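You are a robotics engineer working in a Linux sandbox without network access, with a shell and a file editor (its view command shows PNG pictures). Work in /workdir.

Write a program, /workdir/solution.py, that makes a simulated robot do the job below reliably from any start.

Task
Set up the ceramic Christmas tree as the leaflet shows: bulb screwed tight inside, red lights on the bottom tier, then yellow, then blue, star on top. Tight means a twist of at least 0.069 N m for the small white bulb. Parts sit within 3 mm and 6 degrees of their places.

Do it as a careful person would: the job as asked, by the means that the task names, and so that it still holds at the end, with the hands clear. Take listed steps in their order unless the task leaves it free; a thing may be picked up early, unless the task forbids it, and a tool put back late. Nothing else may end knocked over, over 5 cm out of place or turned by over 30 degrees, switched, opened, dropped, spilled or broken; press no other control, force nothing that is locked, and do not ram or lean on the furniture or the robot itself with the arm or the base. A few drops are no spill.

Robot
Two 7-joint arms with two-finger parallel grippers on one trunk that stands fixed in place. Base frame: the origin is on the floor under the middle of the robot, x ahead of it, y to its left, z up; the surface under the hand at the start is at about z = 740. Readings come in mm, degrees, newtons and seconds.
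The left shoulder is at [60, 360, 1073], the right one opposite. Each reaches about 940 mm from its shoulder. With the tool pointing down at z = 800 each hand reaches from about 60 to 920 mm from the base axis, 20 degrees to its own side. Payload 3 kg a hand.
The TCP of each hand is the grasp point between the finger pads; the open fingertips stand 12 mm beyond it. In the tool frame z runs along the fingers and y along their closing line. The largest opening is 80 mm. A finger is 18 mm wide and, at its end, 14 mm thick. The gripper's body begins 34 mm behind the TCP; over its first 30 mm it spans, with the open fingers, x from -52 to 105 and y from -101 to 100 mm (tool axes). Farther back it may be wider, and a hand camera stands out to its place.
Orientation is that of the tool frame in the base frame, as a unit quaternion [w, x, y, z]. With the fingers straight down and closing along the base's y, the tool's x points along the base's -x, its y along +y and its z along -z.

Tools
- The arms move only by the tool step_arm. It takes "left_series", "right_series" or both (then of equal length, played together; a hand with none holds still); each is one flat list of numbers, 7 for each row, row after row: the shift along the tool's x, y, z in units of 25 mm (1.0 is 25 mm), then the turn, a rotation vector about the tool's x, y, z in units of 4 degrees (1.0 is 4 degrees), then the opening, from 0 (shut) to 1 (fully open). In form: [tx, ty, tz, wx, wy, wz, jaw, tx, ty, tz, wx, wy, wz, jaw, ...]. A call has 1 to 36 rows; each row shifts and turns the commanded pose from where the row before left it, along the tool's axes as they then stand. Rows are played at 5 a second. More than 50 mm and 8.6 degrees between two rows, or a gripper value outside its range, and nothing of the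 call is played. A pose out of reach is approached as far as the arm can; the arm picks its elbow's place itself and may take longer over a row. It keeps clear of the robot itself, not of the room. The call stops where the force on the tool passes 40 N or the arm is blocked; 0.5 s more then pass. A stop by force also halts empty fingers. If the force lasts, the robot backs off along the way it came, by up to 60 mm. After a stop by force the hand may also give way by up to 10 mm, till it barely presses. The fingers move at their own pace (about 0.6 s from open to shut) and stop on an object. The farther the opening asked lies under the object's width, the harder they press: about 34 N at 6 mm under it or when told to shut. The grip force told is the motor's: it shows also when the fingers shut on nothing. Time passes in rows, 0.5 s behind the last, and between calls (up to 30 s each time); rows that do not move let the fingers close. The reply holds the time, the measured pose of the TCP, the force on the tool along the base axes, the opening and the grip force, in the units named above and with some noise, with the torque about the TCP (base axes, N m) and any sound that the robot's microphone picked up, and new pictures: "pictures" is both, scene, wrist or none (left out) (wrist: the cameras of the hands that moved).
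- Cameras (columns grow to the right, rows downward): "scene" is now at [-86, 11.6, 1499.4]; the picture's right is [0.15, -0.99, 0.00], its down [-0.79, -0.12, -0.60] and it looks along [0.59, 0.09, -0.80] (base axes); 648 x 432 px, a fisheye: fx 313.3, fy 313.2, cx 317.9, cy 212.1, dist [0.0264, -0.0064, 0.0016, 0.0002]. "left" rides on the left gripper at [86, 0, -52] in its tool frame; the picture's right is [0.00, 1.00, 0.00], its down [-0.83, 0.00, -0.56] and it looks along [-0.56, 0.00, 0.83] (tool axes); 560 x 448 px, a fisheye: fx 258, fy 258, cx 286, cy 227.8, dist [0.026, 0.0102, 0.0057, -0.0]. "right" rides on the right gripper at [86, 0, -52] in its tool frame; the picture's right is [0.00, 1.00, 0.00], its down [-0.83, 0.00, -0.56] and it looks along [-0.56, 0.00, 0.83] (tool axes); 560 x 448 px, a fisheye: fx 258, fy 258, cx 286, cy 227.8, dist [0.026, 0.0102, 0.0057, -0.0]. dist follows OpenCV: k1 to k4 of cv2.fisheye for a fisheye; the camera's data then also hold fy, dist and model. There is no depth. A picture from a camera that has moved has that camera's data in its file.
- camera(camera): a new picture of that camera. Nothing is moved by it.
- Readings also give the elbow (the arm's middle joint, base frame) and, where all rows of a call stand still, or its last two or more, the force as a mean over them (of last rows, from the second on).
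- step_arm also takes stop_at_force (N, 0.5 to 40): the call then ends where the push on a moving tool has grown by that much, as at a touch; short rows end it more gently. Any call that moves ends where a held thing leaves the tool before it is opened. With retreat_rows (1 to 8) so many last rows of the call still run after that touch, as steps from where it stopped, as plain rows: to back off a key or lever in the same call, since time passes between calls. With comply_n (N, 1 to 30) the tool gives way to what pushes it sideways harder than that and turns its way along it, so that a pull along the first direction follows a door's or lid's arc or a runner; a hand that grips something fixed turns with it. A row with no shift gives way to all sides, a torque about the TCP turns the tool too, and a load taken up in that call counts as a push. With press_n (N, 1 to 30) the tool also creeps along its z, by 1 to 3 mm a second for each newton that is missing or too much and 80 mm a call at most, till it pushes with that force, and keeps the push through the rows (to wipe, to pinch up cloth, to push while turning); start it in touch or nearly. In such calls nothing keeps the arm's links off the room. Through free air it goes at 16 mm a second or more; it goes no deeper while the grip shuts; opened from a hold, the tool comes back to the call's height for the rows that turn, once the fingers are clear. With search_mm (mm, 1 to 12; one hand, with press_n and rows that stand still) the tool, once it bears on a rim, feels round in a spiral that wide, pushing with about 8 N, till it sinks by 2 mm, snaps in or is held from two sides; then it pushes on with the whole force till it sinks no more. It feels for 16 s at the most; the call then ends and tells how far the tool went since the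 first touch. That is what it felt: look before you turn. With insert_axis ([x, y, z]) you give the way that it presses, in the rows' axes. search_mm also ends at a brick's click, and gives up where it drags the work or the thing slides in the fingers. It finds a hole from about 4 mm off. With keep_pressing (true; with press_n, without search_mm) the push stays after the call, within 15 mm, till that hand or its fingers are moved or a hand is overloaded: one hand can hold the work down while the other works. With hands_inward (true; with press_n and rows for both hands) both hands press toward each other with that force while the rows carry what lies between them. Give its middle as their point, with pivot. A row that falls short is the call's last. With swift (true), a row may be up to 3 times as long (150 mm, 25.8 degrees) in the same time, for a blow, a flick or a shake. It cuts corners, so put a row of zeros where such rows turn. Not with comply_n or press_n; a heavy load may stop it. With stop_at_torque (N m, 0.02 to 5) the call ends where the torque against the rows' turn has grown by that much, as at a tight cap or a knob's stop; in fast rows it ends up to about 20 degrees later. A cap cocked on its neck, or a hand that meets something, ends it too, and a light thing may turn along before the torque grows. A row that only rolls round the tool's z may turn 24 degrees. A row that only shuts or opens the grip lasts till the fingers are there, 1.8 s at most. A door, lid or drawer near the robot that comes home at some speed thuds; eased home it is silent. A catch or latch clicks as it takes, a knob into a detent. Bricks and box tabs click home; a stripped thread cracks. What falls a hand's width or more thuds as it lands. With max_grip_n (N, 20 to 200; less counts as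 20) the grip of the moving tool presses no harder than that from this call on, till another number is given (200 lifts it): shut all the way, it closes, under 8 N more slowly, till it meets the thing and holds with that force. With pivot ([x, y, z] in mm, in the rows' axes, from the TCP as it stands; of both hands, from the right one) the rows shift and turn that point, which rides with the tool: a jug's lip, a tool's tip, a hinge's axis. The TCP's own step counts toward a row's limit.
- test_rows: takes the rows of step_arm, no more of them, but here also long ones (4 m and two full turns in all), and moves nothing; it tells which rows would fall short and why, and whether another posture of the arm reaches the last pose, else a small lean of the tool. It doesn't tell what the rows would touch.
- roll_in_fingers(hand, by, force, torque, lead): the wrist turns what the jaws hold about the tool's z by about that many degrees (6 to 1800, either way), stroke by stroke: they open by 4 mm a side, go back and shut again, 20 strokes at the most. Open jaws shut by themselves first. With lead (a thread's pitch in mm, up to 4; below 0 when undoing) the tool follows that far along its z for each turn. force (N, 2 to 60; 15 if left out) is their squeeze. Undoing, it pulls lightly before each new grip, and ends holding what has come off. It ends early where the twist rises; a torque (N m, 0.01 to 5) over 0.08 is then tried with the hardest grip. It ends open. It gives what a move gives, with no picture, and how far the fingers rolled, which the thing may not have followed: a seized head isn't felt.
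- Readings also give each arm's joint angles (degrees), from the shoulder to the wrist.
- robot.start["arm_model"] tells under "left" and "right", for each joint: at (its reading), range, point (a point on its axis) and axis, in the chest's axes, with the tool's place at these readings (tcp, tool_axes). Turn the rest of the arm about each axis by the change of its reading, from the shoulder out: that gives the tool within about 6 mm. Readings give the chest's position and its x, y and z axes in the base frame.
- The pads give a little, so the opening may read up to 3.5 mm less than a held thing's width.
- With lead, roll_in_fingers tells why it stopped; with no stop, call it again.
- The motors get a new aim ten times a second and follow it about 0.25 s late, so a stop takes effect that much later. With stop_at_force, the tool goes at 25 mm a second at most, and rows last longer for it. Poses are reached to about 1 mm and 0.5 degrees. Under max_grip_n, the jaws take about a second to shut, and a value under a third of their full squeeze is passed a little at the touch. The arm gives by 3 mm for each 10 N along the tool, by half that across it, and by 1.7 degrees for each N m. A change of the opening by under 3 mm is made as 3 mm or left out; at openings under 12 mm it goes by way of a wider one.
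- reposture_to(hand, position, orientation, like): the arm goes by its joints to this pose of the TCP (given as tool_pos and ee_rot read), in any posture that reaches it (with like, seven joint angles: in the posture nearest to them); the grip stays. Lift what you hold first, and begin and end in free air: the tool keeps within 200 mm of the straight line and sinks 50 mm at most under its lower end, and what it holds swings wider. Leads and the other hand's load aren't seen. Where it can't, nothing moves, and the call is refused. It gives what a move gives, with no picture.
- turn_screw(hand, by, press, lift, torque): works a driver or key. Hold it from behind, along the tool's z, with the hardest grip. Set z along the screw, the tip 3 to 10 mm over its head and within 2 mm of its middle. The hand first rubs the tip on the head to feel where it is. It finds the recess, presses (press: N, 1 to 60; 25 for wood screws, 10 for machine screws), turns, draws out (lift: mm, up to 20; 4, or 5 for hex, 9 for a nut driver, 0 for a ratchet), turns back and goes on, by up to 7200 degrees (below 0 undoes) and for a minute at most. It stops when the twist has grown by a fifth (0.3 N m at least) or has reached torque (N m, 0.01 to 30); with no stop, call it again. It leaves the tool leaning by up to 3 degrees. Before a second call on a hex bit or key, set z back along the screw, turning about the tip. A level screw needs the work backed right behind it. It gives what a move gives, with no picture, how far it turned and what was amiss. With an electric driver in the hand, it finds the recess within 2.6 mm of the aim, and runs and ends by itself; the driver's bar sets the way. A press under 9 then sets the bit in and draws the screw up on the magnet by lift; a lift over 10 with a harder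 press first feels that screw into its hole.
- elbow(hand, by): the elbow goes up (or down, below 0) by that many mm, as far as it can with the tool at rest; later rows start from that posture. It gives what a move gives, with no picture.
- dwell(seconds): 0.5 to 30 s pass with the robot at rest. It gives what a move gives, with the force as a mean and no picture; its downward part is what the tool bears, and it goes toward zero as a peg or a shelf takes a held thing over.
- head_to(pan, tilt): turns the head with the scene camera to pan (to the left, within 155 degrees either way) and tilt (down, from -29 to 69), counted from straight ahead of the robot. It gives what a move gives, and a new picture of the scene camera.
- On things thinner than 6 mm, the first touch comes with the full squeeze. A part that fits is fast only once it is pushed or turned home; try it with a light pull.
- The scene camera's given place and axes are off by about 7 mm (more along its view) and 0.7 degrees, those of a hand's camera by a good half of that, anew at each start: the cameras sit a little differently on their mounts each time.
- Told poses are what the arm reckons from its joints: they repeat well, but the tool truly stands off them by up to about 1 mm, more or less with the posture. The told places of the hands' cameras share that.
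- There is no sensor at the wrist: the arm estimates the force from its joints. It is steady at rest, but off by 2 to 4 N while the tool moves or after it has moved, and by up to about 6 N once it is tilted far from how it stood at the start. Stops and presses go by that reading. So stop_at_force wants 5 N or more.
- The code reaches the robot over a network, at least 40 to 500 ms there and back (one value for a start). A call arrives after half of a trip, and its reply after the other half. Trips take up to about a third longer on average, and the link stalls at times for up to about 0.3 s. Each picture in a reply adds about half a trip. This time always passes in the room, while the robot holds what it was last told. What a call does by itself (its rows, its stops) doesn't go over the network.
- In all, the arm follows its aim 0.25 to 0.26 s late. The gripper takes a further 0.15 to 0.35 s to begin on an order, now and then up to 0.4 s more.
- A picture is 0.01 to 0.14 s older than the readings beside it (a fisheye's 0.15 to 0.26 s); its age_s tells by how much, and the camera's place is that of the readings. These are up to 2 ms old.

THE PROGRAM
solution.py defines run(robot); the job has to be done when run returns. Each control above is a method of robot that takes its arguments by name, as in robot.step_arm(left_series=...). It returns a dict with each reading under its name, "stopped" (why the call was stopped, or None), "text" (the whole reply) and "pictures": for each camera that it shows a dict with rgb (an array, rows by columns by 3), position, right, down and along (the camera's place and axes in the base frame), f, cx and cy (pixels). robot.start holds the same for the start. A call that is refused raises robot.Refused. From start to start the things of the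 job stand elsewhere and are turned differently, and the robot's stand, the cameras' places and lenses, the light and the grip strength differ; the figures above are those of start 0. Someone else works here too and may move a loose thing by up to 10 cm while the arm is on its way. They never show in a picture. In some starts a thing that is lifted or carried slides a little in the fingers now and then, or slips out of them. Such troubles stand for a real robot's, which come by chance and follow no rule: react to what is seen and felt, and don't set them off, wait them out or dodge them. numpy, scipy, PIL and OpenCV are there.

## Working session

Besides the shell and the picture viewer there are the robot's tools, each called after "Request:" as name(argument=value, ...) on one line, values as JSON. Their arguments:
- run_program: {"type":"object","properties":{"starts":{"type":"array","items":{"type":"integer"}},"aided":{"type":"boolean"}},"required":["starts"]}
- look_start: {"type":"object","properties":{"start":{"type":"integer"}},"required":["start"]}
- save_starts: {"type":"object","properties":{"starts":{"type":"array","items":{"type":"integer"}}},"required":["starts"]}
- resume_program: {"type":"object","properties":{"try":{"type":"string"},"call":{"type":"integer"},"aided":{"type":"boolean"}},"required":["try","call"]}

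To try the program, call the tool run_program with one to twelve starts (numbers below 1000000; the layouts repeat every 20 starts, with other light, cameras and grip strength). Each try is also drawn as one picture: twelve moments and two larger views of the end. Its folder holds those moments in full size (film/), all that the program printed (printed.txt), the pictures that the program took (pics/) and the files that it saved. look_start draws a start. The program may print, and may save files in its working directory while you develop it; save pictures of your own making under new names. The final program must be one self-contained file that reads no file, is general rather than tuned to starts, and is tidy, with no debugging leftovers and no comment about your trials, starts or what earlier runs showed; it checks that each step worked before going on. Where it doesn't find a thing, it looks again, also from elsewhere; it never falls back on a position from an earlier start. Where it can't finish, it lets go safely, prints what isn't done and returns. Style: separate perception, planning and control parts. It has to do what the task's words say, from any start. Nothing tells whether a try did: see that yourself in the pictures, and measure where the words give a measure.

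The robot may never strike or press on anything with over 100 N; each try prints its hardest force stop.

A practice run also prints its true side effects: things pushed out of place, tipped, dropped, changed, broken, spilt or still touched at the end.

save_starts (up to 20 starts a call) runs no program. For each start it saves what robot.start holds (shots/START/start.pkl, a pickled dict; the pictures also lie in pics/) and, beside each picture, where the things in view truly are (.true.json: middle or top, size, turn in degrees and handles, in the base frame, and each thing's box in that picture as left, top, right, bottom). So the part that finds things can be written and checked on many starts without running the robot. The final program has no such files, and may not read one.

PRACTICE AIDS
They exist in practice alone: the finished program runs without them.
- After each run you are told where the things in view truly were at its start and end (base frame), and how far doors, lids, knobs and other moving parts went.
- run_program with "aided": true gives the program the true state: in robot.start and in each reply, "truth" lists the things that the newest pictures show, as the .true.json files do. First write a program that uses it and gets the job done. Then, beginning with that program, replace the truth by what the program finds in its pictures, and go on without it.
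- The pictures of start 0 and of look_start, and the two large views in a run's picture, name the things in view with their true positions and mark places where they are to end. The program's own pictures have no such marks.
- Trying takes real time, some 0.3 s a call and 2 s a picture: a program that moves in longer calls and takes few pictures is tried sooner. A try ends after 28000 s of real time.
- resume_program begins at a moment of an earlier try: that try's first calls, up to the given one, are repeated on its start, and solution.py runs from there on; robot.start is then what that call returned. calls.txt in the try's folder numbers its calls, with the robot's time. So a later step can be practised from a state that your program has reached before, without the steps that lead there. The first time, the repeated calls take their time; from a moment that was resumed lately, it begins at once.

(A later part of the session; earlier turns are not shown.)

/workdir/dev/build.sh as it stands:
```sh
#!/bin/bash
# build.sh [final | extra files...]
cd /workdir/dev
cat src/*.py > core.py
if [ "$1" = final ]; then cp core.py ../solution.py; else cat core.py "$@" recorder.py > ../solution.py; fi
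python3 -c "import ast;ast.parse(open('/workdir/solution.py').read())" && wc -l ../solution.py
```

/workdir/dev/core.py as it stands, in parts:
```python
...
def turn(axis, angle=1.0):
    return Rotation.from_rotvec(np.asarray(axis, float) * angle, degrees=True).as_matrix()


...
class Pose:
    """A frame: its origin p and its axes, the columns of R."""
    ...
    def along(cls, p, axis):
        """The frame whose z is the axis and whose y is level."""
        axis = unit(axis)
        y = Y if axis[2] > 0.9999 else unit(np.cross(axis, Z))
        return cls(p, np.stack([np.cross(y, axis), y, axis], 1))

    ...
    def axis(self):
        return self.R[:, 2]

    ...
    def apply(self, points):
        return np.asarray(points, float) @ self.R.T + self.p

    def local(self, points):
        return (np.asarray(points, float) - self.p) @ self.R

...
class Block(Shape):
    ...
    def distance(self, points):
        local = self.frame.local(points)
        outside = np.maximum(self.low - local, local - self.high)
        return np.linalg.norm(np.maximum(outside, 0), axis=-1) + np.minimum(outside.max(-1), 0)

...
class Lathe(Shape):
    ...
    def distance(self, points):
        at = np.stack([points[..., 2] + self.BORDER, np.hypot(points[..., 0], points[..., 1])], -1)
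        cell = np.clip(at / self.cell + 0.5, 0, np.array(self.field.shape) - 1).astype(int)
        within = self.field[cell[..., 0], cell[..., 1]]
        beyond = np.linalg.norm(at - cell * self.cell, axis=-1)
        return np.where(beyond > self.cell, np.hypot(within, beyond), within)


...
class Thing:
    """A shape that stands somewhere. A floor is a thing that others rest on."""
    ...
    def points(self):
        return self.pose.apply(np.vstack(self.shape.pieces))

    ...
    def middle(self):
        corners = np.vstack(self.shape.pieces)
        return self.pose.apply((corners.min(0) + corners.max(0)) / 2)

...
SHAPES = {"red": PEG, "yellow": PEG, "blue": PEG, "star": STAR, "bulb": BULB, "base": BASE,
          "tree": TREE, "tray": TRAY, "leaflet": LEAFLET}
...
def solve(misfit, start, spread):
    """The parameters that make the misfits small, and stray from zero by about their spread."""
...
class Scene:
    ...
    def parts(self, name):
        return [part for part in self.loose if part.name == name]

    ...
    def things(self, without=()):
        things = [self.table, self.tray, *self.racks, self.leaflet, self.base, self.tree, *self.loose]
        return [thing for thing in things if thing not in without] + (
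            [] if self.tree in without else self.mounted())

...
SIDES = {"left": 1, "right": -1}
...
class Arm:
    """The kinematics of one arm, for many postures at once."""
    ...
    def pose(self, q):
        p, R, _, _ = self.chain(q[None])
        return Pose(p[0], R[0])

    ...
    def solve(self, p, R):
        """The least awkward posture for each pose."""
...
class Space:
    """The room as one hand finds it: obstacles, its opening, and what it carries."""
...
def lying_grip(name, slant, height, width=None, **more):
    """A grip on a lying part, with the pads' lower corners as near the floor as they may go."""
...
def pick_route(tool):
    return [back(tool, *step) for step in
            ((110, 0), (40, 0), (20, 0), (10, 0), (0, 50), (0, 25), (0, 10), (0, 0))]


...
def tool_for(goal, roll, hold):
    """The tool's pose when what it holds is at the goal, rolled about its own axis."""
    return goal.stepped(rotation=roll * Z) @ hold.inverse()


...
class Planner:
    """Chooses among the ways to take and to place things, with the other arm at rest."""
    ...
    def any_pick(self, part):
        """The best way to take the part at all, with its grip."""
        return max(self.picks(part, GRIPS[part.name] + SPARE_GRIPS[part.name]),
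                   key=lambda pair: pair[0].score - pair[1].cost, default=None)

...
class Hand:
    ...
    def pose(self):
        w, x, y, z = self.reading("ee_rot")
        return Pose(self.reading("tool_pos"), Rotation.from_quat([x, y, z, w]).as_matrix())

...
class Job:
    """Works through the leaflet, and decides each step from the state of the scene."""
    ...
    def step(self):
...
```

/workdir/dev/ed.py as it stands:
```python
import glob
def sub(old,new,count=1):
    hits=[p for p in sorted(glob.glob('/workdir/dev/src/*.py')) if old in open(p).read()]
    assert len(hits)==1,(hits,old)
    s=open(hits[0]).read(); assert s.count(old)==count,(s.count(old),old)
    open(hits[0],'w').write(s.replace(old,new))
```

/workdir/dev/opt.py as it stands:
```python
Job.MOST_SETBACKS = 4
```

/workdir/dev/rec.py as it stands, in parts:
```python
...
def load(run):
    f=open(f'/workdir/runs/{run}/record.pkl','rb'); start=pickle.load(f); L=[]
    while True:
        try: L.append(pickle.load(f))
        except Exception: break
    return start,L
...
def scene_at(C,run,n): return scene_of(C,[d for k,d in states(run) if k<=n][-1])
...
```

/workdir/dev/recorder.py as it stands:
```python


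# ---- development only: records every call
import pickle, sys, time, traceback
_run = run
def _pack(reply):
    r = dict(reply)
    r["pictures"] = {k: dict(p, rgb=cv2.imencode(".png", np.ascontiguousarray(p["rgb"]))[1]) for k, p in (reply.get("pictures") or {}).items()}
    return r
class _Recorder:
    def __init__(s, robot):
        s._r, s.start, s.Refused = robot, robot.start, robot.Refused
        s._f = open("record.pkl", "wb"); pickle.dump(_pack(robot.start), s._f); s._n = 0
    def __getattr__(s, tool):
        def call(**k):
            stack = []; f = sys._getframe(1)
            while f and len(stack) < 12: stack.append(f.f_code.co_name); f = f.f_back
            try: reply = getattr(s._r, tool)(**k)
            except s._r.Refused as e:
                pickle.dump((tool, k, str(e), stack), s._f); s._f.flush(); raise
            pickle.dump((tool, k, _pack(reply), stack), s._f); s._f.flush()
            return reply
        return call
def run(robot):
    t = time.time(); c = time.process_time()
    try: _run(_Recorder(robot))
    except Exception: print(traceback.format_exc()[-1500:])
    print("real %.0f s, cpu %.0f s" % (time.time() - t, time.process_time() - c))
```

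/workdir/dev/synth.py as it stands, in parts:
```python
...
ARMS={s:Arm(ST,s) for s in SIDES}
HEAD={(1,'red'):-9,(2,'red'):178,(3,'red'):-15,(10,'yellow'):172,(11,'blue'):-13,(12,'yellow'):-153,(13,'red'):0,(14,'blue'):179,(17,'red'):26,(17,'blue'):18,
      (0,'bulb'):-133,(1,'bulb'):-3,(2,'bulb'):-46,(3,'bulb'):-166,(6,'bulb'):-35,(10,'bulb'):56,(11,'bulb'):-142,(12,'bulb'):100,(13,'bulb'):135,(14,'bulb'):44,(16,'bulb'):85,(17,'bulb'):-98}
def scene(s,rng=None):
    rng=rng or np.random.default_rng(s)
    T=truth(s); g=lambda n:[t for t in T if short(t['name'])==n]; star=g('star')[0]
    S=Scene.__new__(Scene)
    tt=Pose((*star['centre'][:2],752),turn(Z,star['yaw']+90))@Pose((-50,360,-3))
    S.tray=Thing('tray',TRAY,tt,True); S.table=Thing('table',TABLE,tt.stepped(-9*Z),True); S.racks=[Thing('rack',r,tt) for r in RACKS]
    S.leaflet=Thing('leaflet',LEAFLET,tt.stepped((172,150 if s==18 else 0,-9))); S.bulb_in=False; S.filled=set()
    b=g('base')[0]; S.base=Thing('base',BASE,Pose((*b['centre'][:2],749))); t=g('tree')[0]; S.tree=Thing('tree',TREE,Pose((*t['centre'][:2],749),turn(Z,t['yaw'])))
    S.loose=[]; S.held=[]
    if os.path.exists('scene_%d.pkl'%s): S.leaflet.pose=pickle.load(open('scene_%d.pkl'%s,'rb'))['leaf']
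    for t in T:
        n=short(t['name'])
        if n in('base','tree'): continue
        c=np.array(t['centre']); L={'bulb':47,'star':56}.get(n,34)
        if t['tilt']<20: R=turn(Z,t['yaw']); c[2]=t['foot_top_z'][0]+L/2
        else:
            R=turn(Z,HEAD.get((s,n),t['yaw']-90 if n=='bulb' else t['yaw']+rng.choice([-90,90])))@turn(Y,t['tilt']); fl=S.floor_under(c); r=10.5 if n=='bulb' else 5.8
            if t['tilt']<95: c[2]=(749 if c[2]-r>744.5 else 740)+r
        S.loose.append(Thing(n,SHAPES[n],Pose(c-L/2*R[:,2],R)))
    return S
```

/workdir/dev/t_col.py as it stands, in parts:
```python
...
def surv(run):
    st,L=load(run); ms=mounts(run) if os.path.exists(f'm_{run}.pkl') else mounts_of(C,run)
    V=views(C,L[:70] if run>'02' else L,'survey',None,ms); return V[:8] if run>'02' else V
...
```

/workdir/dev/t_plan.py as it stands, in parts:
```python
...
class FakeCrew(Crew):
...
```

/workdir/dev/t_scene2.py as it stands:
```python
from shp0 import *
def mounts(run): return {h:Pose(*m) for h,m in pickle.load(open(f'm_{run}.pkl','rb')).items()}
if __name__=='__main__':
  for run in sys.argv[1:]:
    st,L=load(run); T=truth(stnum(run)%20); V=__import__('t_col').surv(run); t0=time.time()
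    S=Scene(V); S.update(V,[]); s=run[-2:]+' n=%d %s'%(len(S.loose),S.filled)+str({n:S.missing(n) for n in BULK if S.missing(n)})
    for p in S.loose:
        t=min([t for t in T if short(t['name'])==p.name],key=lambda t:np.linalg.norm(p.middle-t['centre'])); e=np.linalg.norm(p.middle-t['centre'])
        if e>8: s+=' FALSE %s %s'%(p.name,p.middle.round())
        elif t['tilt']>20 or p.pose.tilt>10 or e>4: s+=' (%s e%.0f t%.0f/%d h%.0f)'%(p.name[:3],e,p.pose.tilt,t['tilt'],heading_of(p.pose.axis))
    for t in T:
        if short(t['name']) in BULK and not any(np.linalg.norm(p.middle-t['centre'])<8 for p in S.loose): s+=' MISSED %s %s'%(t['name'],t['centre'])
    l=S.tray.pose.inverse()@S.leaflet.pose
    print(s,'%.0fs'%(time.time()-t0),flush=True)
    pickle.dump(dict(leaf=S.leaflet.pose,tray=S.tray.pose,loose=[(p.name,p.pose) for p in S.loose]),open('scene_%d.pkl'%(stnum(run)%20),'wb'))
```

```bash
cd /workdir/dev; cat > t_c2.py <<'E'
from shp0 import *
run='026_start38'; st,L=load(run); S=scene_at(C,run,346)
arms={h:Arm(st,h) for h in SIDES}; p=S.parts('red')[0]
frame=Pose.along(p.pose.p+.4*Z,p.pose.axis)
for sl,sk in itertools.product((38,40,42,44,47),(90,85)):
   for roll in (180,):
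    g=lying_grip('red',sl,17,34,skew=sk); tool=tool_for(frame,roll,g.pose)
    s='%d %d z%s x%s'%(sl,sk,tool.axis.round(2),tool.R[:,0].round(2)); sp=Space(arms['right'],[],g.opening)
    for T in(S.leaflet,S.table,S.tray):
        pts=np.array([r.apply(sp.cloud) for r in pick_route(tool)]); d=T.distance(pts)-sp.margins; k,j=np.unravel_index(d.argmin(),d.shape)
        s+=' | %d %.1f %s'%(k,d[k,j],sp.cloud[j].round())
    print(s,arms['right'].solve(tool.p[None],tool.R[None])[1].round(1))
E
python3 t_c2.py
```

```text
38 90 z[ 0.23  0.76 -0.62] x[0.19 0.59 0.79] | 7 9.3 [  9. -36.  12.] | 7 -2.7 [-52.  22. -44.] | 7 6.8 [-22. -61. -34.] [0.7]
38 85 z[ 0.29  0.73 -0.62] x[0.24 0.57 0.79] | 7 6.1 [  9. -39.  12.] | 7 -2.6 [-52.  22. -44.] | 7 6.8 [-22. -61. -34.] [0.7]
40 90 z[ 0.22  0.73 -0.64] x[0.2  0.61 0.77] | 7 6.7 [ 94.  16. -41.] | 7 -0.2 [-52.  22. -44.] | 7 8.3 [-22. -61. -34.] [0.7]
40 85 z[ 0.28  0.71 -0.64] x[0.25 0.59 0.77] | 7 5.8 [  9. -39.  12.] | 7 -0.1 [-52.  22. -44.] | 7 8.3 [-22. -61. -34.] [0.7]
42 90 z[ 0.21  0.71 -0.67] x[0.2  0.64 0.74] | 7 3.0 [ 94.  16. -41.] | 7 0.6 [-9. 36. 12.] | 7 9.8 [-22. -61. -34.] [0.7]
42 85 z[ 0.27  0.69 -0.67] x[0.26 0.62 0.74] | 7 4.7 [ 94.  16. -41.] | 7 0.4 [-9. 50. 12.] | 7 9.8 [-22. -61. -34.] [0.7]
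44 90 z[ 0.2   0.69 -0.69] x[0.21 0.66 0.72] | 7 -0.7 [ 94.  16. -41.] | 7 0.6 [-9. 36. 12.] | 7 11.3 [-22. -61. -34.] [0.6]
44 85 z[ 0.26  0.67 -0.7 ] x[0.27 0.64 0.72] | 7 1.4 [ 94.  16. -41.] | 7 0.4 [-9. 50. 12.] | 7 11.3 [-22. -61. -34.] [0.7]
47 90 z[ 0.19  0.65 -0.73] x[0.22 0.7  0.68] | 7 -5.1 [ 94.  16. -41.] | 7 0.6 [-9. 36. 12.] | 7 13.5 [-22. -61. -34.] [0.6]
47 85 z[ 0.25  0.63 -0.73] x[0.28 0.68 0.68] | 7 -3.5 [ 94.  16. -41.] | 7 0.4 [-9. 50. 12.] | 7 12.4 [-10. -63. -14.] [0.7]
```

```bash
cd /workdir/dev; cat > e6.py <<'E'
from ed import sub
sub('''        + [lying_grip(colour, side * slant, 17, 34, skew=90) for side in (1, -1)
           for slant in (90, 70, 55, 47, 43, 110)]
''','''        + [lying_grip(colour, slant, 17, 34, skew=skew) for skew in (90, -90)
           for slant in (90, 70, 55, 45, 40, 110)]
''')
sub("if tool.axis[2] < -0.66 and","if tool.axis[2] < -0.62 and")
sub("BODY_MARGIN, ARM_MARGIN, FAR = 4, 8, 30","BODY_MARGIN, ARM_MARGIN, FAR = 3, 8, 30")
E
python3 e6.py; ./build.sh devlog.py opt.py; python3 - <<'E'
s=open('synth.py').read()
s=s.replace("(17,'bulb'):-98}","(17,'bulb'):-98,(4,'bulb'):31,(5,'bulb'):-82,(5,'yellow'):36,(7,'bulb'):93,(8,'bulb'):107,(8,'yellow'):178,(9,'bulb'):-155,(9,'red'):2,(15,'bulb'):107,(15,'yellow'):3,(19,'bulb'):61,(18,'bulb'):170,(18,'red'):163}")
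s=s.replace("        S.loose.append(Thing(n,SHAPES[n],Pose(c-L/2*R[:,2],R)))","        if JIT: c[:2]+=rng.normal(0,1.5,2); R=turn(Z,rng.normal(0,3))@R\n        S.loose.append(Thing(n,SHAPES[n],Pose(c-L/2*R[:,2],R)))").replace("def scene(","JIT=1\ndef scene(")
open('synth.py','w').write(s)
E
(python3 t_plan.py 0 1 2 3 4 5 6 7 8 9 > o1.txt 2>&1) & python3 t_plan.py 10 11 12 13 14 15 16 17 18 19 38 58 > o2.txt 2>&1; wait; cat o1.txt o2.txt | cut -c1-330
```

```text
2245 ../solution.py
0  buR0(0,0) yL2(0 ASIDE400) TREEl[233,-40|0] rL0(1,2) rR1(2,2) rR0(0,2) rR7(1,0) rR1(0,3) yL7(1,0) yL0(1,2) yR0(3,0) yL0(1,2) bL0(1,0) bR0(1,1) bR2(0 ASIDE312) bR0(1,1) sR0(0,0) 13s
1  buL0(0,0) rL3(0 ASIDE383) yR56(4 ASIDE217) yL3(0 ASIDE351) TREEl[278,-40|0] rL7(1,0) rR0(0,2) rR0(1,2) rR0(0,2) rR15(1 ASIDE103) TREEl[0,90|0] rL4(0,3) yL0(1,0) yR1(0,0) yL0(1,0) yR0(0,1) bR0(2,1) bL0(1,0) bL56(1 ASIDE340) bL0(0,0) sR0(0,0) 24s
2  buL7(0 ASIDE463) buL0(2,0) rL3(0 ASIDE259) rL1(3 ASIDE245) bL2(0 ASIDE432) bL2(0 ASIDE367) TREEl[227,0|0] rL0(1,1) rR0(1,1) rL0(0,2) rR0(0,2) rR6(3 ASIDE337) TREEl[0,90|0] rL5(0,3) yL0(1,0) yL1(1,0) yL1(1,1) yR1(1,1) bL0(1,0) bL0(0,1) bL0(0,2) sL3(1,2) 25s
3  buL12(0 ASIDE388) buL0(1,1) TREEl[263,-40|0] rR0(1,2) rL0(1,2) rR0(0,2) TREEl[0,30|0] rL0(1,1) rR15(0 ASIDE309) TREEl[0,90|0] rL4(1,2) yR0(0,0) yL0(0,0) yL0(1,1) yR0(0,1) bL0(1,0) bR0(3,1) bR0(1,3) sL0(1,1) 20s
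4  buL0(1,1) TREEl[291,-40|0] rR0(1,2) rR1(0,3) rL0(0,2) rR0(0,2) rR0(1,3) yR0(2,0) yR1(3,1) yR1(0,1) TREEl[0,-90|0] yR0(0,0) bL0(2,0) bL0(2,1) bR1(1 ASIDE246) bR0(0,0) sR0(0,0) 12s
5  buL7(0 ASIDE649) buL0(0,0) TREEl[275,0|0] rL7(2,0) rL1(0,2) rR0(1,2) rR1(1,3) rR0(0,3) yR5(2,1) yL0(0,0) yR0(0,0) yR1(2,1) bL0(0,0) bR0(0,2) bR0(0,5) sR0(0,0) 14s
6  BASEr[36,0|0] buL0(1,0) TREEl[181,0|0] rR0(1,1) rL0(0,2) rR0(0,1) rR1(2,3) rR1(0,4) yR1(0,0) yR0(0,2) yL0(1,0) yR1(0,2) bL7(1,0) bR0(0,0) bR0(0,1) sR0(0,0) 8s
7  buL0(3,0) TREEl[241,-40|0] rR1(0,2) rL0(1,2) rR1(0,3) rR0(0,2) rL0(1,2) yL0(1,0) yR0(0,0) yR0(1,1) yL1(0,1) bL7(2,0) bL7(2,0) bL0(0,2) sL0(1,0) 8s
8  buL0(0,1) TREEl[178,0|0] rR1(0,2) rL1(1,2) rL7(1,0) rR0(0,2) TREEl[0,-45|0] rR0(0,1) yR5(1,1) yL0(1,0) yR0(0,1) yL1(1,0) bL0(1,0) bL7(1,1) bR1(3 ASIDE120) bR0(0,0) sR0(0,1) 15s
9  buR3(1,1) TREEl[243,0|0] rR5(0,4) rL0(1,2) rL0(1,2) TREEl[0,45|0] rL0(2,2) TREEl[0,75|0] rL0(1,1) yR0(0,1) yL0(1,0) yL0(2,1) TREEl[0,90|0] yL0(0,0) bL0(0,0) bL0(0,0) TREEl[0,-60|0] bR0(0,0) sL0(0,0) 15s
10  buL0(0,1) TREEl[217,0|0] rL0(0,1) rR0(0,1) rR1(0,3) rR0(1,2) TREEl[0,75|0] rL0(1,1) yL0(1,0) yR1(4,0) yL0(1,1) !!! no hand can take a yellow part 16s
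11  buL12(0 ASIDE700) buL0(0,1) yR0(1 ASIDE257) TREEl[213,0|0] rL0(0,1) rL0(1,1) rR1(3,3) rR7(1,0) rL1(1,4) yL0(0,0) yL0(1,1) yR0(0,2) yL0(1,2) bR5(2,1) bR7(3,0) bR0(0,3) sR0(0,0) 12s
12  buL12(0 ASIDE218) buL0(1,1) TREEl[223,0|0] rL0(1,1) rR0(1,2) rL0(1,4) rL1(0,6) TREEl[0,-105|0] rR0(0,1) yL0(1,1) yL0(1,1) yL1(1,0) TREEl[0,-45|0] yL5(0,1) bR0(4,0) bL0(0,0) TREEl[0,75|0] bL0(0,0) sL0(2,0) 19s
13  buL0(1,1) TREEl[312,-40|0] rR4(5,2) rL0(0,1) rR0(3,2) rL0(1,2) TREEr[0,75|0] rL0(1,2) yL0(1,0) yR0(2,1) yR0(0,1) yR1(0,0) bL0(1,0) bR0(0,0) bR0(0,2) sR0(0,0) 10s
14  buL0(4,1) TREEl[194,-40|0] rR0(0,1) rR1(1,2) rL7(1,0) rR0(0,3) rL0(1,2) yR1(0,0) yL0(1,0) yL0(1,2) yR0(0,1) bL5(3,1) bR0(4,0) bR0(0,1) sR0(0,1) 11s
15  buL3(2,0) rR3(0 ASIDE229) TREEl[215,-40|0] rL1(0,3) rR1(3,2) rL0(1,2) rR0(0,2) rR0(0,3) yR6(0,6) yL0(2,0) yL1(2,0) yR0(1,0) bL7(1,0) bR0(1,1) bL7(5,4) sL0(1,1) 13s
16  buL0(0,1) TREEl[240,0|0] rL1(2,2) rR1(3,2) rL0(0,2) TREEl[0,45|0] rL0(1,2) TREEl[0,60|0] rL0(2,2) yL1(2,0) yL0(1,1) yL0(1,1) TREEl[0,-60|0] yL1(1,1) bL0(0,0) bR0(0,1) TREEl[0,90|0] bL0(1,0) sL0(0,0) 17s
17  buL31(3 ASIDE321) buL0(1,1) TREEl[235,0|0] rL5(0,3) rR0(0,2) rR1(1,3) rR7(2,0) rR0(4,2) yR1(0,0) yR0(2,0) yL0(1,2) yR1(0,1) bL0(0,0) bL0(1,1) bR37(5 ASIDE406) bL4(1,1) sR0(0,0) 14s
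18  buL30(1 ASIDE378) buL0(1,1) rR56(3 ASIDE225) rR3(0 ASIDE290) TREEl[238,0|0] rL0(1,1) rR1(0,2) rL0(0,2) rR0(0,2) rR46(1 ASIDE410) rL5(0,5) yR0(1,0) yL1(2,0) yR0(0,1) yR1(5,1) bL0(1,0) bL0(1,2) bL56(4 ASIDE266) bR0(2,1) sR0(0,0) 21s
19  buL0(0,0) TREEl[304,-40|0] rL1(1,2) rL0(0,1) rR1(2,4) rR0(0,2) rR7(0,1) yL1(1,0) yR0(0,0) yL1(2,1) yL1(1,1) bR0(5,0) bL0(0,0) bR0(3,1) sR0(0,0) 8s
38  buL32(2 ASIDE377) buL0(2,1) rR56(3 ASIDE228) rR3(0 ASIDE288) yR0(0 ASIDE244) TREEl[238,0|0] rR1(0,2) rL0(1,1) rL0(0,2) rR0(0,2) rR46(1 ASIDE413) rL5(0,5) yR0(2,0) yL1(1,0) yR0(0,1) yL0(0,2) bL0(1,0) bR7(0,0) bL56(4 ASIDE267) bR0(2,1) sR0(0,0) 23s
58  buL0(6,1) rR56(2 ASIDE225) yR3(0 ASIDE316) rR3(0 ASIDE311) yR0(0 ASIDE245) bL3(0 ASIDE371) TREEl[238,0|0] rR1(0,2) rL0(1,1) rL0(0,2) rR0(0,2) rR46(1 ASIDE454) rL5(0,5) yL1(2,0) yR0(1,0) yL0(1,2) yL0(0,2) bL0(1,0) bR0(3,0) bR0(0,1) sR0(0,0) 26s
```

```bash
cd /workdir/dev; cat > t_c2.py <<'E'
from t_plan import *
s=10; J=Job.__new__(Job); J.crew=FakeCrew(scene(s%20,np.random.default_rng(s))); J.base_checked=J.bulb_tight=False
try:
    while 1: J.step()
except Setback: pass
S=J.crew.scene
for p in S.parts('yellow'):
    print(p.middle.round(1),p.pose.axis.round(2),'tray',S.tray.pose.local(p.middle).round(),'leaf',S.leaflet.pose.local(p.middle).round(),[(t.name,t.distance(p.points()).min().round(1)) for t in S.things([p]) if t.distance(p.middle)<120])
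    for t in S.things([p]):
        if t.distance(p.middle)<150 and not t.floor: print(t.name,bool(Planner(ARMS,S,[t]).any_pick(p)),end='; ')
E
python3 t_c2.py; cat > t_c.py <<'E'
from t_col import *
V=surv('015_start30'); cv2.imwrite('a.png',np.hstack([cv2.resize(v.rgb[::-1,::-1],None,fx=1.5,fy=1.5) for v in (V[2],V[6])])[...,::-1])
E
python3 t_c.py
```

```text
[ 595.6 -118.5  754.8] [-0.98  0.2   0.  ] tray [ -44. -198.    6.] leaf [-223. -176.   14.] [('table', np.float64(9.0)), ('tray', np.float64(0.0)), ('rack', np.float64(59.4)), ('rack', np.float64(-0.6)), ('rack', np.float64(0.9)), ('base', np.float64(99.3)), ('tree', np.float64(80.6)), ('blue', np.float64(90.3)), ('red', np.float64(90.9))]
rack False; rack False; rack True; base False; tree False; blue False; red False; red False; yellow False; yellow False; 
```

View /workdir/dev/a.png

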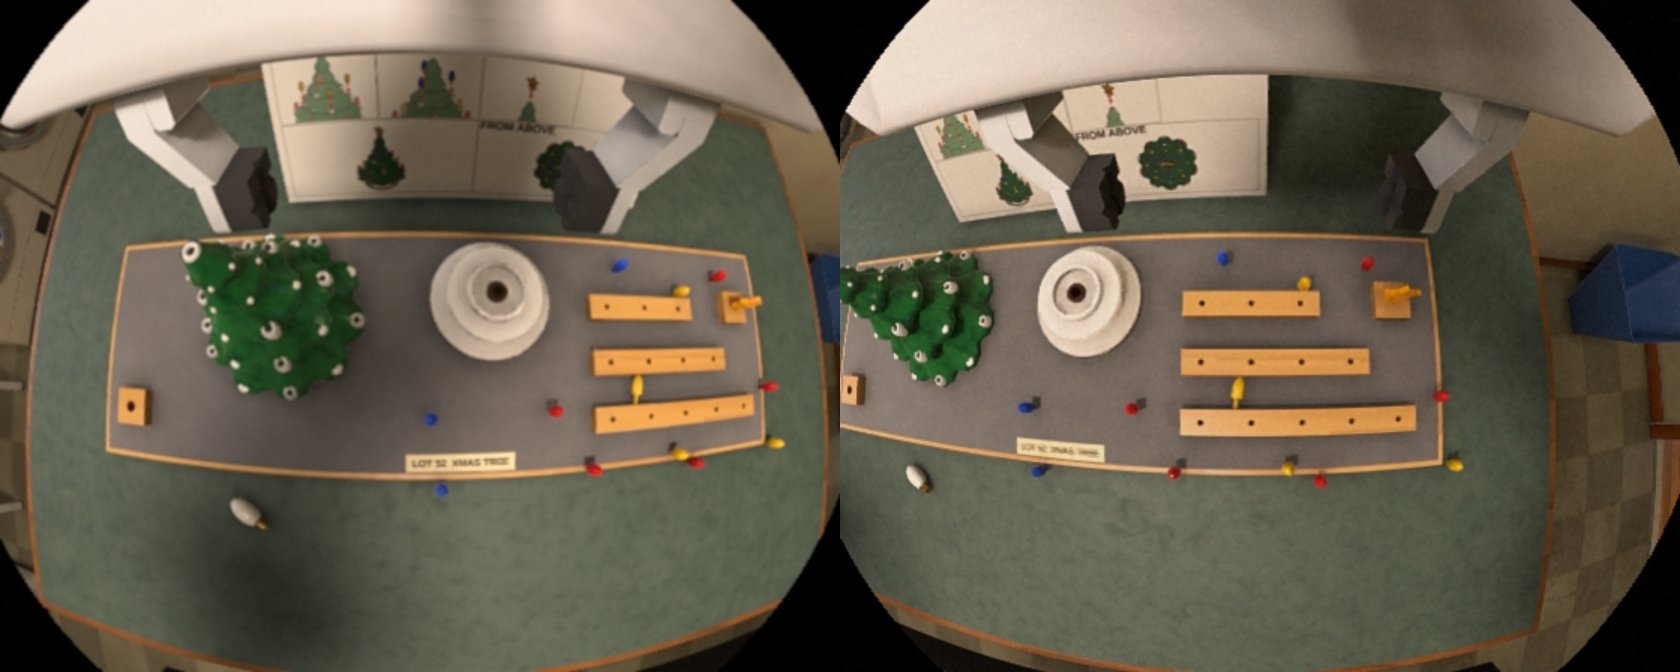

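```bash
cd /workdir/dev; ls; wc -l src/*.py; cat build.sh; cat opt.py; ls ../runs | tail -5
```

```text
a.png
b.png
ba0.pkl
ba0.py
ba1.pkl
ba1.py
ba2.pkl
ba2.py
build.sh
c.png
cal2.pkl
cal2.py
calls.py
cam.py
col.pkl
col1.py
collect1.py
core.py
d1.py
d2.py
d3.py
d4.py
d5.py
d6.py
d7.py
devlog.py
dump.py
dump_019_start20.pkl
dump_019_start22.pkl
e1.py
e2.py
e3.py
e4.py
e5.py
e6.py
ed.py
exp1.py
fing0.py
fing1.pkl
fing1.py
fing2.pkl
fing2.py
geo0.py
geo1.py
hb0.pkl
hb0.py
hb1.py
jumps.py
kin.py
leaf0.py
leaf1.py
lib0.py
lib1.py
m35.pkl
m_019_start20.pkl
m_026_start22.pkl
m_026_start38.pkl
m_027_start24.pkl
m_027_start25.pkl
m_027_start27.pkl
m_027_start28.pkl
m_027_start29.pkl
m_027_start35.pkl
m_027_start39.pkl
o1.txt
o2.txt
opt.py
opt_s.py
rec.py
recorder.py
replay.py
scene_0.pkl
scene_1.pkl
scene_10.pkl
scene_11.pkl
scene_12.pkl
scene_13.pkl
scene_14.pkl
scene_15.pkl
scene_16.pkl
scene_17.pkl
scene_18.pkl
scene_19.pkl
scene_2.pkl
scene_3.pkl
scene_4.pkl
scene_5.pkl
scene_6.pkl
scene_7.pkl
scene_8.pkl
scene_9.pkl
sh.py
sheet.py
sheet_left_0.jpg
sheet_left_18.jpg
sheet_left_9.jpg
sheet_right_0.jpg
sheet_right_18.jpg
sheet_right_9.jpg
sheet_scene_0.jpg
sheet_scene_18.jpg
sheet_scene_9.jpg
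shp0.py
shp1.py
shp2.py
shp3.py
src
summ.py
synth.py
t_a.py
t_b.py
t_c.py
t_c2.py
t_col.py
t_d.py
t_hold.py
t_hold2.py
t_hole.py
t_hole2.py
t_ins.py
t_mount.py
t_mount2.py
t_parts.py
t_pick.py
t_pick2.py
t_plan.py
t_prof.py
t_rep.py
t_scene.py
t_scene2.py
t_stat.py
t_surv.py
t_take.py
t_tray.py
truth.py
v1.py
   23 src/00_head.py
  205 src/10_geometry.py
  129 src/20_things.py
  252 src/30_perception.py
  436 src/32_finding.py
  199 src/40_planning.py
  277 src/42_grips.py
  158 src/50_control.py
  311 src/55_skills.py
  138 src/60_job.py
 2128 total
#!/bin/bash
# build.sh [final | extra files...]
cd /workdir/dev
cat src/*.py > core.py
if [ "$1" = final ]; then cp core.py ../solution.py; else cat core.py "$@" recorder.py > ../solution.py; fi
python3 -c "import ast;ast.parse(open('/workdir/solution.py').read())" && wc -l ../solution.py
Job.MOST_SETBACKS = 4
027_start27
027_start28
027_start29
027_start35
027_start39
```

```bash
cd /workdir/dev; cat src/00_head.py src/10_geometry.py src/20_things.py
```

```text
"""Sets up the ceramic Christmas tree: bulb, tree, red, yellow and blue lights, star.

Lengths are in mm and angles in degrees. The file has five parts: geometry and the
shapes of the things, perception, planning, control, and the job that ties them together.
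"""
import collections
import copy
import itertools

import cv2
import numpy as np
from scipy import ndimage
from scipy.spatial.transform import Rotation


class Setback(Exception):
    """A step did not work; it may be tried again after another look."""


class Refusal(Setback):
    """The robot would not do a call, and nothing has moved."""


# ======================================================================================
# Geometry
# ======================================================================================

X, Y, Z = np.eye(3)


def unit(v):
    return v / (np.linalg.norm(v, axis=-1, keepdims=True) + 1e-12)


def turn(axis, angle=1.0):
    return Rotation.from_rotvec(np.asarray(axis, float) * angle, degrees=True).as_matrix()


def angle_between(a, b):
    return np.degrees(np.arccos(np.clip(unit(a) @ unit(b), -1, 1)))


def heading_of(v):
    return np.degrees(np.arctan2(v[1], v[0]))


def flat_distance(a, b):
    return np.hypot(a[0] - b[0], a[1] - b[1])


def ramp(values, low, high):
    return np.clip((values - low) / (high - low), 0, 1)


def grid(*axes):
    """All combinations of the values, one per row."""
    return np.stack(np.meshgrid(*axes, indexing="ij"), -1).reshape(-1, len(axes)).astype(float)


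def ring(radius, height, count=20, first=0.0):
    a = np.radians(first + np.arange(count) * 360 / count)
    return np.stack([radius * np.cos(a), radius * np.sin(a), np.full(count, height)], 1)


class Pose:
    """A frame: its origin p and its axes, the columns of R."""

    def __init__(self, p=(0, 0, 0), R=np.eye(3)):
        self.p, self.R = np.array(p, float), np.array(R, float)

    @classmethod
    def along(cls, p, axis):
        """The frame whose z is the axis and whose y is level."""
        axis = unit(axis)
        y = Y if axis[2] > 0.9999 else unit(np.cross(axis, Z))
        return cls(p, np.stack([np.cross(y, axis), y, axis], 1))

    @property
    def axis(self):
        return self.R[:, 2]

    @property
    def tilt(self):
        return angle_between(self.axis, Z)

    def __matmul__(self, other):
        return Pose(self.apply(other.p), self.R @ other.R)

    def inverse(self):
        return Pose(-self.R.T @ self.p, self.R.T)

    def apply(self, points):
        return np.asarray(points, float) @ self.R.T + self.p

    def local(self, points):
        return (np.asarray(points, float) - self.p) @ self.R

    def moved(self, shift):
        """Shifted along the base axes."""
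        return Pose(self.p + shift, self.R)

    def stepped(self, shift=(0, 0, 0), rotation=(0, 0, 0)):
        """Shifted along and turned about its own axes."""
        return self @ Pose(shift, turn(rotation))

    def step_to(self, other):
        """The shift and the rotation vector, in its own axes, that lead to the other pose."""
        rotation = Rotation.from_matrix(self.R.T @ other.R).as_rotvec(degrees=True)
        return self.local(other.p), rotation

    def path_to(self, other, shift_step, turn_step):
        """Evenly spaced poses up to and with the other one."""
        shift, rotation = self.step_to(other)
        count = 1 + int(max(np.linalg.norm(shift) / shift_step,
                            np.linalg.norm(rotation) / turn_step))
        return [self.stepped(shift * k / count, rotation * k / count) for k in range(1, count + 1)]


class Shape:
    """A solid with convex pieces (sets of points) and a distance(points)."""

    def hides(self, eye, points):
        """Which of the points lie behind it, as seen from the eye."""
        ways, left = unit(eye - points), np.linalg.norm(eye - points, axis=1)
        points, hidden = points.copy(), np.zeros(len(points), bool)
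        while len(live := np.flatnonzero((left > 0) & ~hidden)):
            gaps = self.distance(points[live])
            hidden[live] = gaps < 0
            points[live] += np.maximum(gaps, 3)[:, None] * ways[live]
            left[live] -= np.maximum(gaps, 3)
        return hidden


class Block(Shape):
    """A box, between two corners."""

    def __init__(self, low, high, frame=Pose()):
        self.low, self.high = np.minimum(low, high), np.maximum(low, high)
        self.frame = frame
        self.pieces = [frame.apply(grid(*zip(self.low, self.high)))]

    def distance(self, points):
        local = self.frame.local(points)
        outside = np.maximum(self.low - local, local - self.high)
        return np.linalg.norm(np.maximum(outside, 0), axis=-1) + np.minimum(outside.max(-1), 0)

    def hides(self, eye, points):
        eye = self.frame.local(eye)
        ways = self.frame.local(points) - eye + 1e-9
        low, high = (self.low - eye) / ways, (self.high - eye) / ways
        enters, leaves = np.minimum(low, high).max(-1), np.maximum(low, high).min(-1)
        return (enters < leaves) & (enters < 1) & (leaves > 0)

    def surface(self, spacing):
        points = grid(*[np.linspace(a, b, 2 + int((b - a) / spacing))
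                        for a, b in zip(self.low, self.high)])
        return self.frame.apply(points[((points == self.low) | (points == self.high)).any(1)])


class Lathe(Shape):
    """A solid of revolution about z, made of convex sections of (radius, height) points."""

    BORDER = 30

    def __init__(self, *sections):
        self.pieces = [np.vstack([ring(r, h, 20 if r < 15 else 40) for r, h in section])
                       for section in sections]
        radius, self.height = np.vstack(sections).max(0)
        self.cell = 0.2 if radius < 15 else 0.5
        size = np.array([self.height + 2 * self.BORDER, radius + self.BORDER]) / self.cell
        solid = np.zeros(size.astype(int), np.uint8)
        for section in sections:
            outline = np.array([(0, section[0][1]), *section, (0, section[-1][1])], float)
            cv2.fillPoly(solid, [np.int32(np.round((outline + (0, self.BORDER)) / self.cell))], 1)
        self.field = self.cell * (ndimage.distance_transform_edt(1 - solid)
                                  - ndimage.distance_transform_edt(solid))

    def distance(self, points):
        at = np.stack([points[..., 2] + self.BORDER, np.hypot(points[..., 0], points[..., 1])], -1)
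        cell = np.clip(at / self.cell + 0.5, 0, np.array(self.field.shape) - 1).astype(int)
        within = self.field[cell[..., 0], cell[..., 1]]
        beyond = np.linalg.norm(at - cell * self.cell, axis=-1)
        return np.where(beyond > self.cell, np.hypot(within, beyond), within)


class Union(Shape):
    """Several shapes as one; its outline may be given apart from them."""

    def __init__(self, shapes, pieces=None):
        self.shapes = shapes
        self.pieces = pieces or [piece for shape in shapes for piece in shape.pieces]

    def distance(self, points):
        return np.min([shape.distance(points) for shape in self.shapes], axis=0)


class Balls(Shape):
    def __init__(self, centres, radii):
        self.centres, self.radii = centres, radii
        self.pieces = [centres + radii[:, None], centres - radii[:, None]]

    def distance(self, points):
        gaps = np.linalg.norm(points[..., None, :] - self.centres, axis=-1) - self.radii
        return gaps.min(-1)


class Thing:
    """A shape that stands somewhere. A floor is a thing that others rest on."""

    def __init__(self, name, shape, pose, floor=False):
        self.name, self.shape, self.pose, self.floor = name, shape, pose, floor
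        self.views = []     # close views of it, since it was last found or touched

    def points(self):
        return self.pose.apply(np.vstack(self.shape.pieces))

    @property
    def middle(self):
        corners = np.vstack(self.shape.pieces)
        return self.pose.apply((corners.min(0) + corners.max(0)) / 2)

    def distance(self, points):
        return self.shape.distance(self.pose.local(points))

    def hides(self, eye, points):
        return self.shape.hides(self.pose.local(eye), self.pose.local(points))


# ======================================================================================
# The things of the job and the hand. A part's origin is the middle of its lower end.
# ======================================================================================

PEG = Lathe([(1.7, 0), (2.3, 0.8), (2.3, 11)],
            [(4.8, 11), (5.7, 13), (5.8, 19), (5.6, 23.5), (4.5, 28), (2.7, 31.5), (0.5, 34)])
PEG_COLOUR = Lathe([(1.4, 0.7), (2, 1.4), (2, 11.3)],       # what shows of it in full colour
                   [(4.4, 11.3), (5.2, 13), (5.45, 19), (5.4, 23.5), (4.25, 28), (2.5, 31.4),
                    (0.3, 33.8)])
BULB = Lathe([(2.9, 0), (5.6, 3), (5.6, 13)],
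             [(7.3, 13), (9.7, 19), (10.5, 27), (10.1, 34), (7.6, 41), (4.6, 45), (2.2, 47)])
BASE = Lathe([(62.3, 6.6), (62.4, 9), (46, 24)], [(44, 24), (48.4, 33.4)], [(29, 33), (29, 42)],
             [(62, 0), (62, 6.6)])
TREE = Lathe([(86, 0), (88, 8), (60, 35)], [(60, 35), (68, 42), (38, 75)],
             [(38, 75), (45, 84), (21, 114)], [(21, 114), (27, 120), (12.5, 150)],
             [(12.5, 150), (17.5, 156), (7, 187)])
SOCKET = Lathe([(10.1, 34), (10.1, 37.5)])
HOLE = Balls(np.array([3 * Z]), np.array([8.0]))    # stands for all that hides a stem in its hole
STEM_LENGTH = 11
SOCKET_HEIGHT = 38          # the mouth of the lamp socket, over the base's foot
BULB_ON_THREAD = 33         # the bulb's lower end before it is screwed in, over the base's foot
BULB_TIGHT = 25             # and afterwards
BULB_PITCH = 2.5
BULB_TORQUE = 0.1           # N m: well over what is asked, and too little to spin the base
TREE_SEAT = 34              # the tree's foot, over the base's foot
STAR_MIDDLE = 35


def star_shape():
    """A five-pointed star in the x-z plane, on a collar and a stem."""
    def corner(radius, angle, y):
        return (radius * np.sin(np.radians(angle)), y,
                STAR_MIDDLE + radius * np.cos(np.radians(angle)))

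    arms = [np.array([corner(r, a + da, side * y) for side in (-1, 1)
                      for r, da, y in ((20.5, 0, 2), (9.3, -36, 2), (9.3, 36, 2), (0, 0, 5))])
            for a in range(0, 360, 72)]
    foot = Lathe([(1.9, 0), (2.3, 0.7), (2.3, 11)], [(5, 11), (5, 25)])
    return Union([foot, Block((-20, -5, 18), (20, 5, 56))], foot.pieces + arms)


STAR = star_shape()

# The mouths of the holes in the tree's frame. The star stands along the tree's x.
HOLES = np.vstack([ring(83, 16, 5, -90), ring(60.1, 58, 4, 45), ring(39.7, 98, 3, -90), 187 * Z])
HOLE_SPOTS = HOLES - 1.5 * Z        # where they look darkest
HOLE_PARTS = ["red"] * 5 + ["yellow"] * 4 + ["blue"] * 3 + ["star"]
COLOURS = ("red", "yellow", "blue")

# The tray's frame: the middle of its felt, with y along it and the racks toward -y.
TRAY_HEIGHT = 9
TRAY = Block((-130, -421, -TRAY_HEIGHT), (130, 421, 0))
RACKS = [Block((32, -280, 0), (58, -140, 15)), Block((-28, -330, 0), (-2, -140, 15)),
         Block((-88, -380, 0), (-62, -140, 15)), Block((30, -380, 0), (70, -340, 15)),
         Block((-90, 345, 0), (-50, 385, 17))]
STAR_PERCH = (50, -360, 3)  # the bottom of the hole in the star's rack
TABLE_HEIGHT = 740          # roughly; the tray gives it exactly
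TABLE_FRONT = 350           # how far the table surely extends from the tray's middle to the robot
REACH_X, REACH_Y = (200, 1050), (-720, 720)
TABLE = Block((-3000, -3000, -500), (3000, 3000, 0))

# The leaflet's frame: the middle of its lower edge, with x toward its back.
LEAFLET = Union([Block((0, -210, 0), (4, 210, 297), Pose((0, 0, 5), turn(Y, 30))),
                 Block((3, -210, 0), (270, 210, 8)), Block((90, -210, 0), (220, 210, 150))])

SHAPES = {"red": PEG, "yellow": PEG, "blue": PEG, "star": STAR, "bulb": BULB, "base": BASE,
          "tree": TREE, "tray": TRAY, "leaflet": LEAFLET}

# Small parts: the height of their bulk, and the colour and the widths of the blobs they make.
BULK = {"red": 20, "yellow": 20, "blue": 20, "star": 31, "bulb": 29}
LYING_HEIGHTS = {"red": 5.8, "yellow": 5.8, "blue": 5.8, "star": 5, "bulb": 10.5}
FEATURES = {"red": "red", "yellow": "gold", "blue": "blue", "star": "gold", "bulb": "white"}
BLOB_WIDTHS = {"red": (6, 24), "yellow": (6, 24), "blue": (6, 24), "star": (12, 45),
               "bulb": (14, 36)}

# What shows of each thing: groups of pieces that may cover each other, each with its feature.
LOOKS = {"red": [[("red", piece) for piece in PEG_COLOUR.pieces]],
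         "yellow": [[("gold", piece) for piece in PEG_COLOUR.pieces]],
         "blue": [[("blue", piece) for piece in PEG_COLOUR.pieces]],
         "star": [[("gold", piece) for piece in STAR.pieces]],
         "bulb": [[("tan", BULB.pieces[0]), ("white", BULB.pieces[1])]],
         "base": [[("bright", piece) for piece in BASE.pieces[:3]], [("dark", SOCKET.pieces[0])]],
         "tree": [[("green", piece) for piece in TREE.pieces]],
         "tray": [[("tan", block.pieces[0])] for block in (TRAY, *RACKS)],
         "leaflet": [[("bright", LEAFLET.pieces[0])]]}

DOWN = np.diag([-1.0, 1.0, -1.0])
FULLY_OPEN = 80
FINGERTIP = 12              # beyond the TCP
CAMERA_MOUNT = Pose((86, 0, -52), turn(Y, -34.3) @ turn(Z, 90))


def pointing(heading, lean=0.0):
    """Fingers down, the camera facing the heading; a positive lean lowers the camera."""
    return turn(Z, heading) @ turn(Y, -lean) @ DOWN


def finger_blocks(opening):
    """The fingertips first, then their shanks, in the tool frame."""
    y = opening / 2
    return [Block((-x, side * (y + inner), low), (x, side * (y + outer), high))
            for x, inner, outer, low, high in ((9, 0, 14.5, -6, 12), (10, 6, 21, -14, -6),
                                               (10.5, 11, 27, -36, -14))
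            for side in (-1, 1)]


# Edges of the hand that its camera sees: from, to, and the way toward the dark side. Those of a
# finger count their y from its pad's face.
FINGER_EDGES = [((8.7, 9.26, -4), (8.7, 9.26, 7), -Y), ((8.7, 14.38, -4), (8.7, 14.38, 7), Y),
                ((8.7, 11, 9.5), (8.7, 12.7, 9.5), Z), ((9.5, 16.93, -9), (9.5, 23.46, -19), Y),
                ((10.3, 25.28, -24), (10.3, 25.28, -29), Y), ((-8.1, 2, -6.1), (-8.1, 7, -6.1), X)]
BODY_EDGE = ((14.3, 4, -34.8), (14.3, 85, -34.8), Z)

HAND_BLOCKS = [Block((-22, -101, -50), (22, 101, -34)), Block((-24, -103, -103), (24, 103, -50)),
               Block((-28, -70, -103), (28, 70, -50)), Block((-32, -40, -103), (32, 40, -55)),
               Block((-52, -22, -82), (-30, 22, -44)), Block((27, -12, -100), (90, 12, -66)),
               Block((-16, -13, -26), (16, 17, 4), CAMERA_MOUNT),
               Block((-44, -44, -160), (44, 44, -103)), Block((-30, -90, -160), (30, 90, -105))]


def seat(tree, hole):
    """The pose of a part that sits in the hole."""
    return tree.pose.stepped(HOLES[hole] - STEM_LENGTH * Z)


def hand_as_things(tool, opening, body=HAND_BLOCKS):
    return [Thing("hand", block, tool) for block in finger_blocks(opening) + body]
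```

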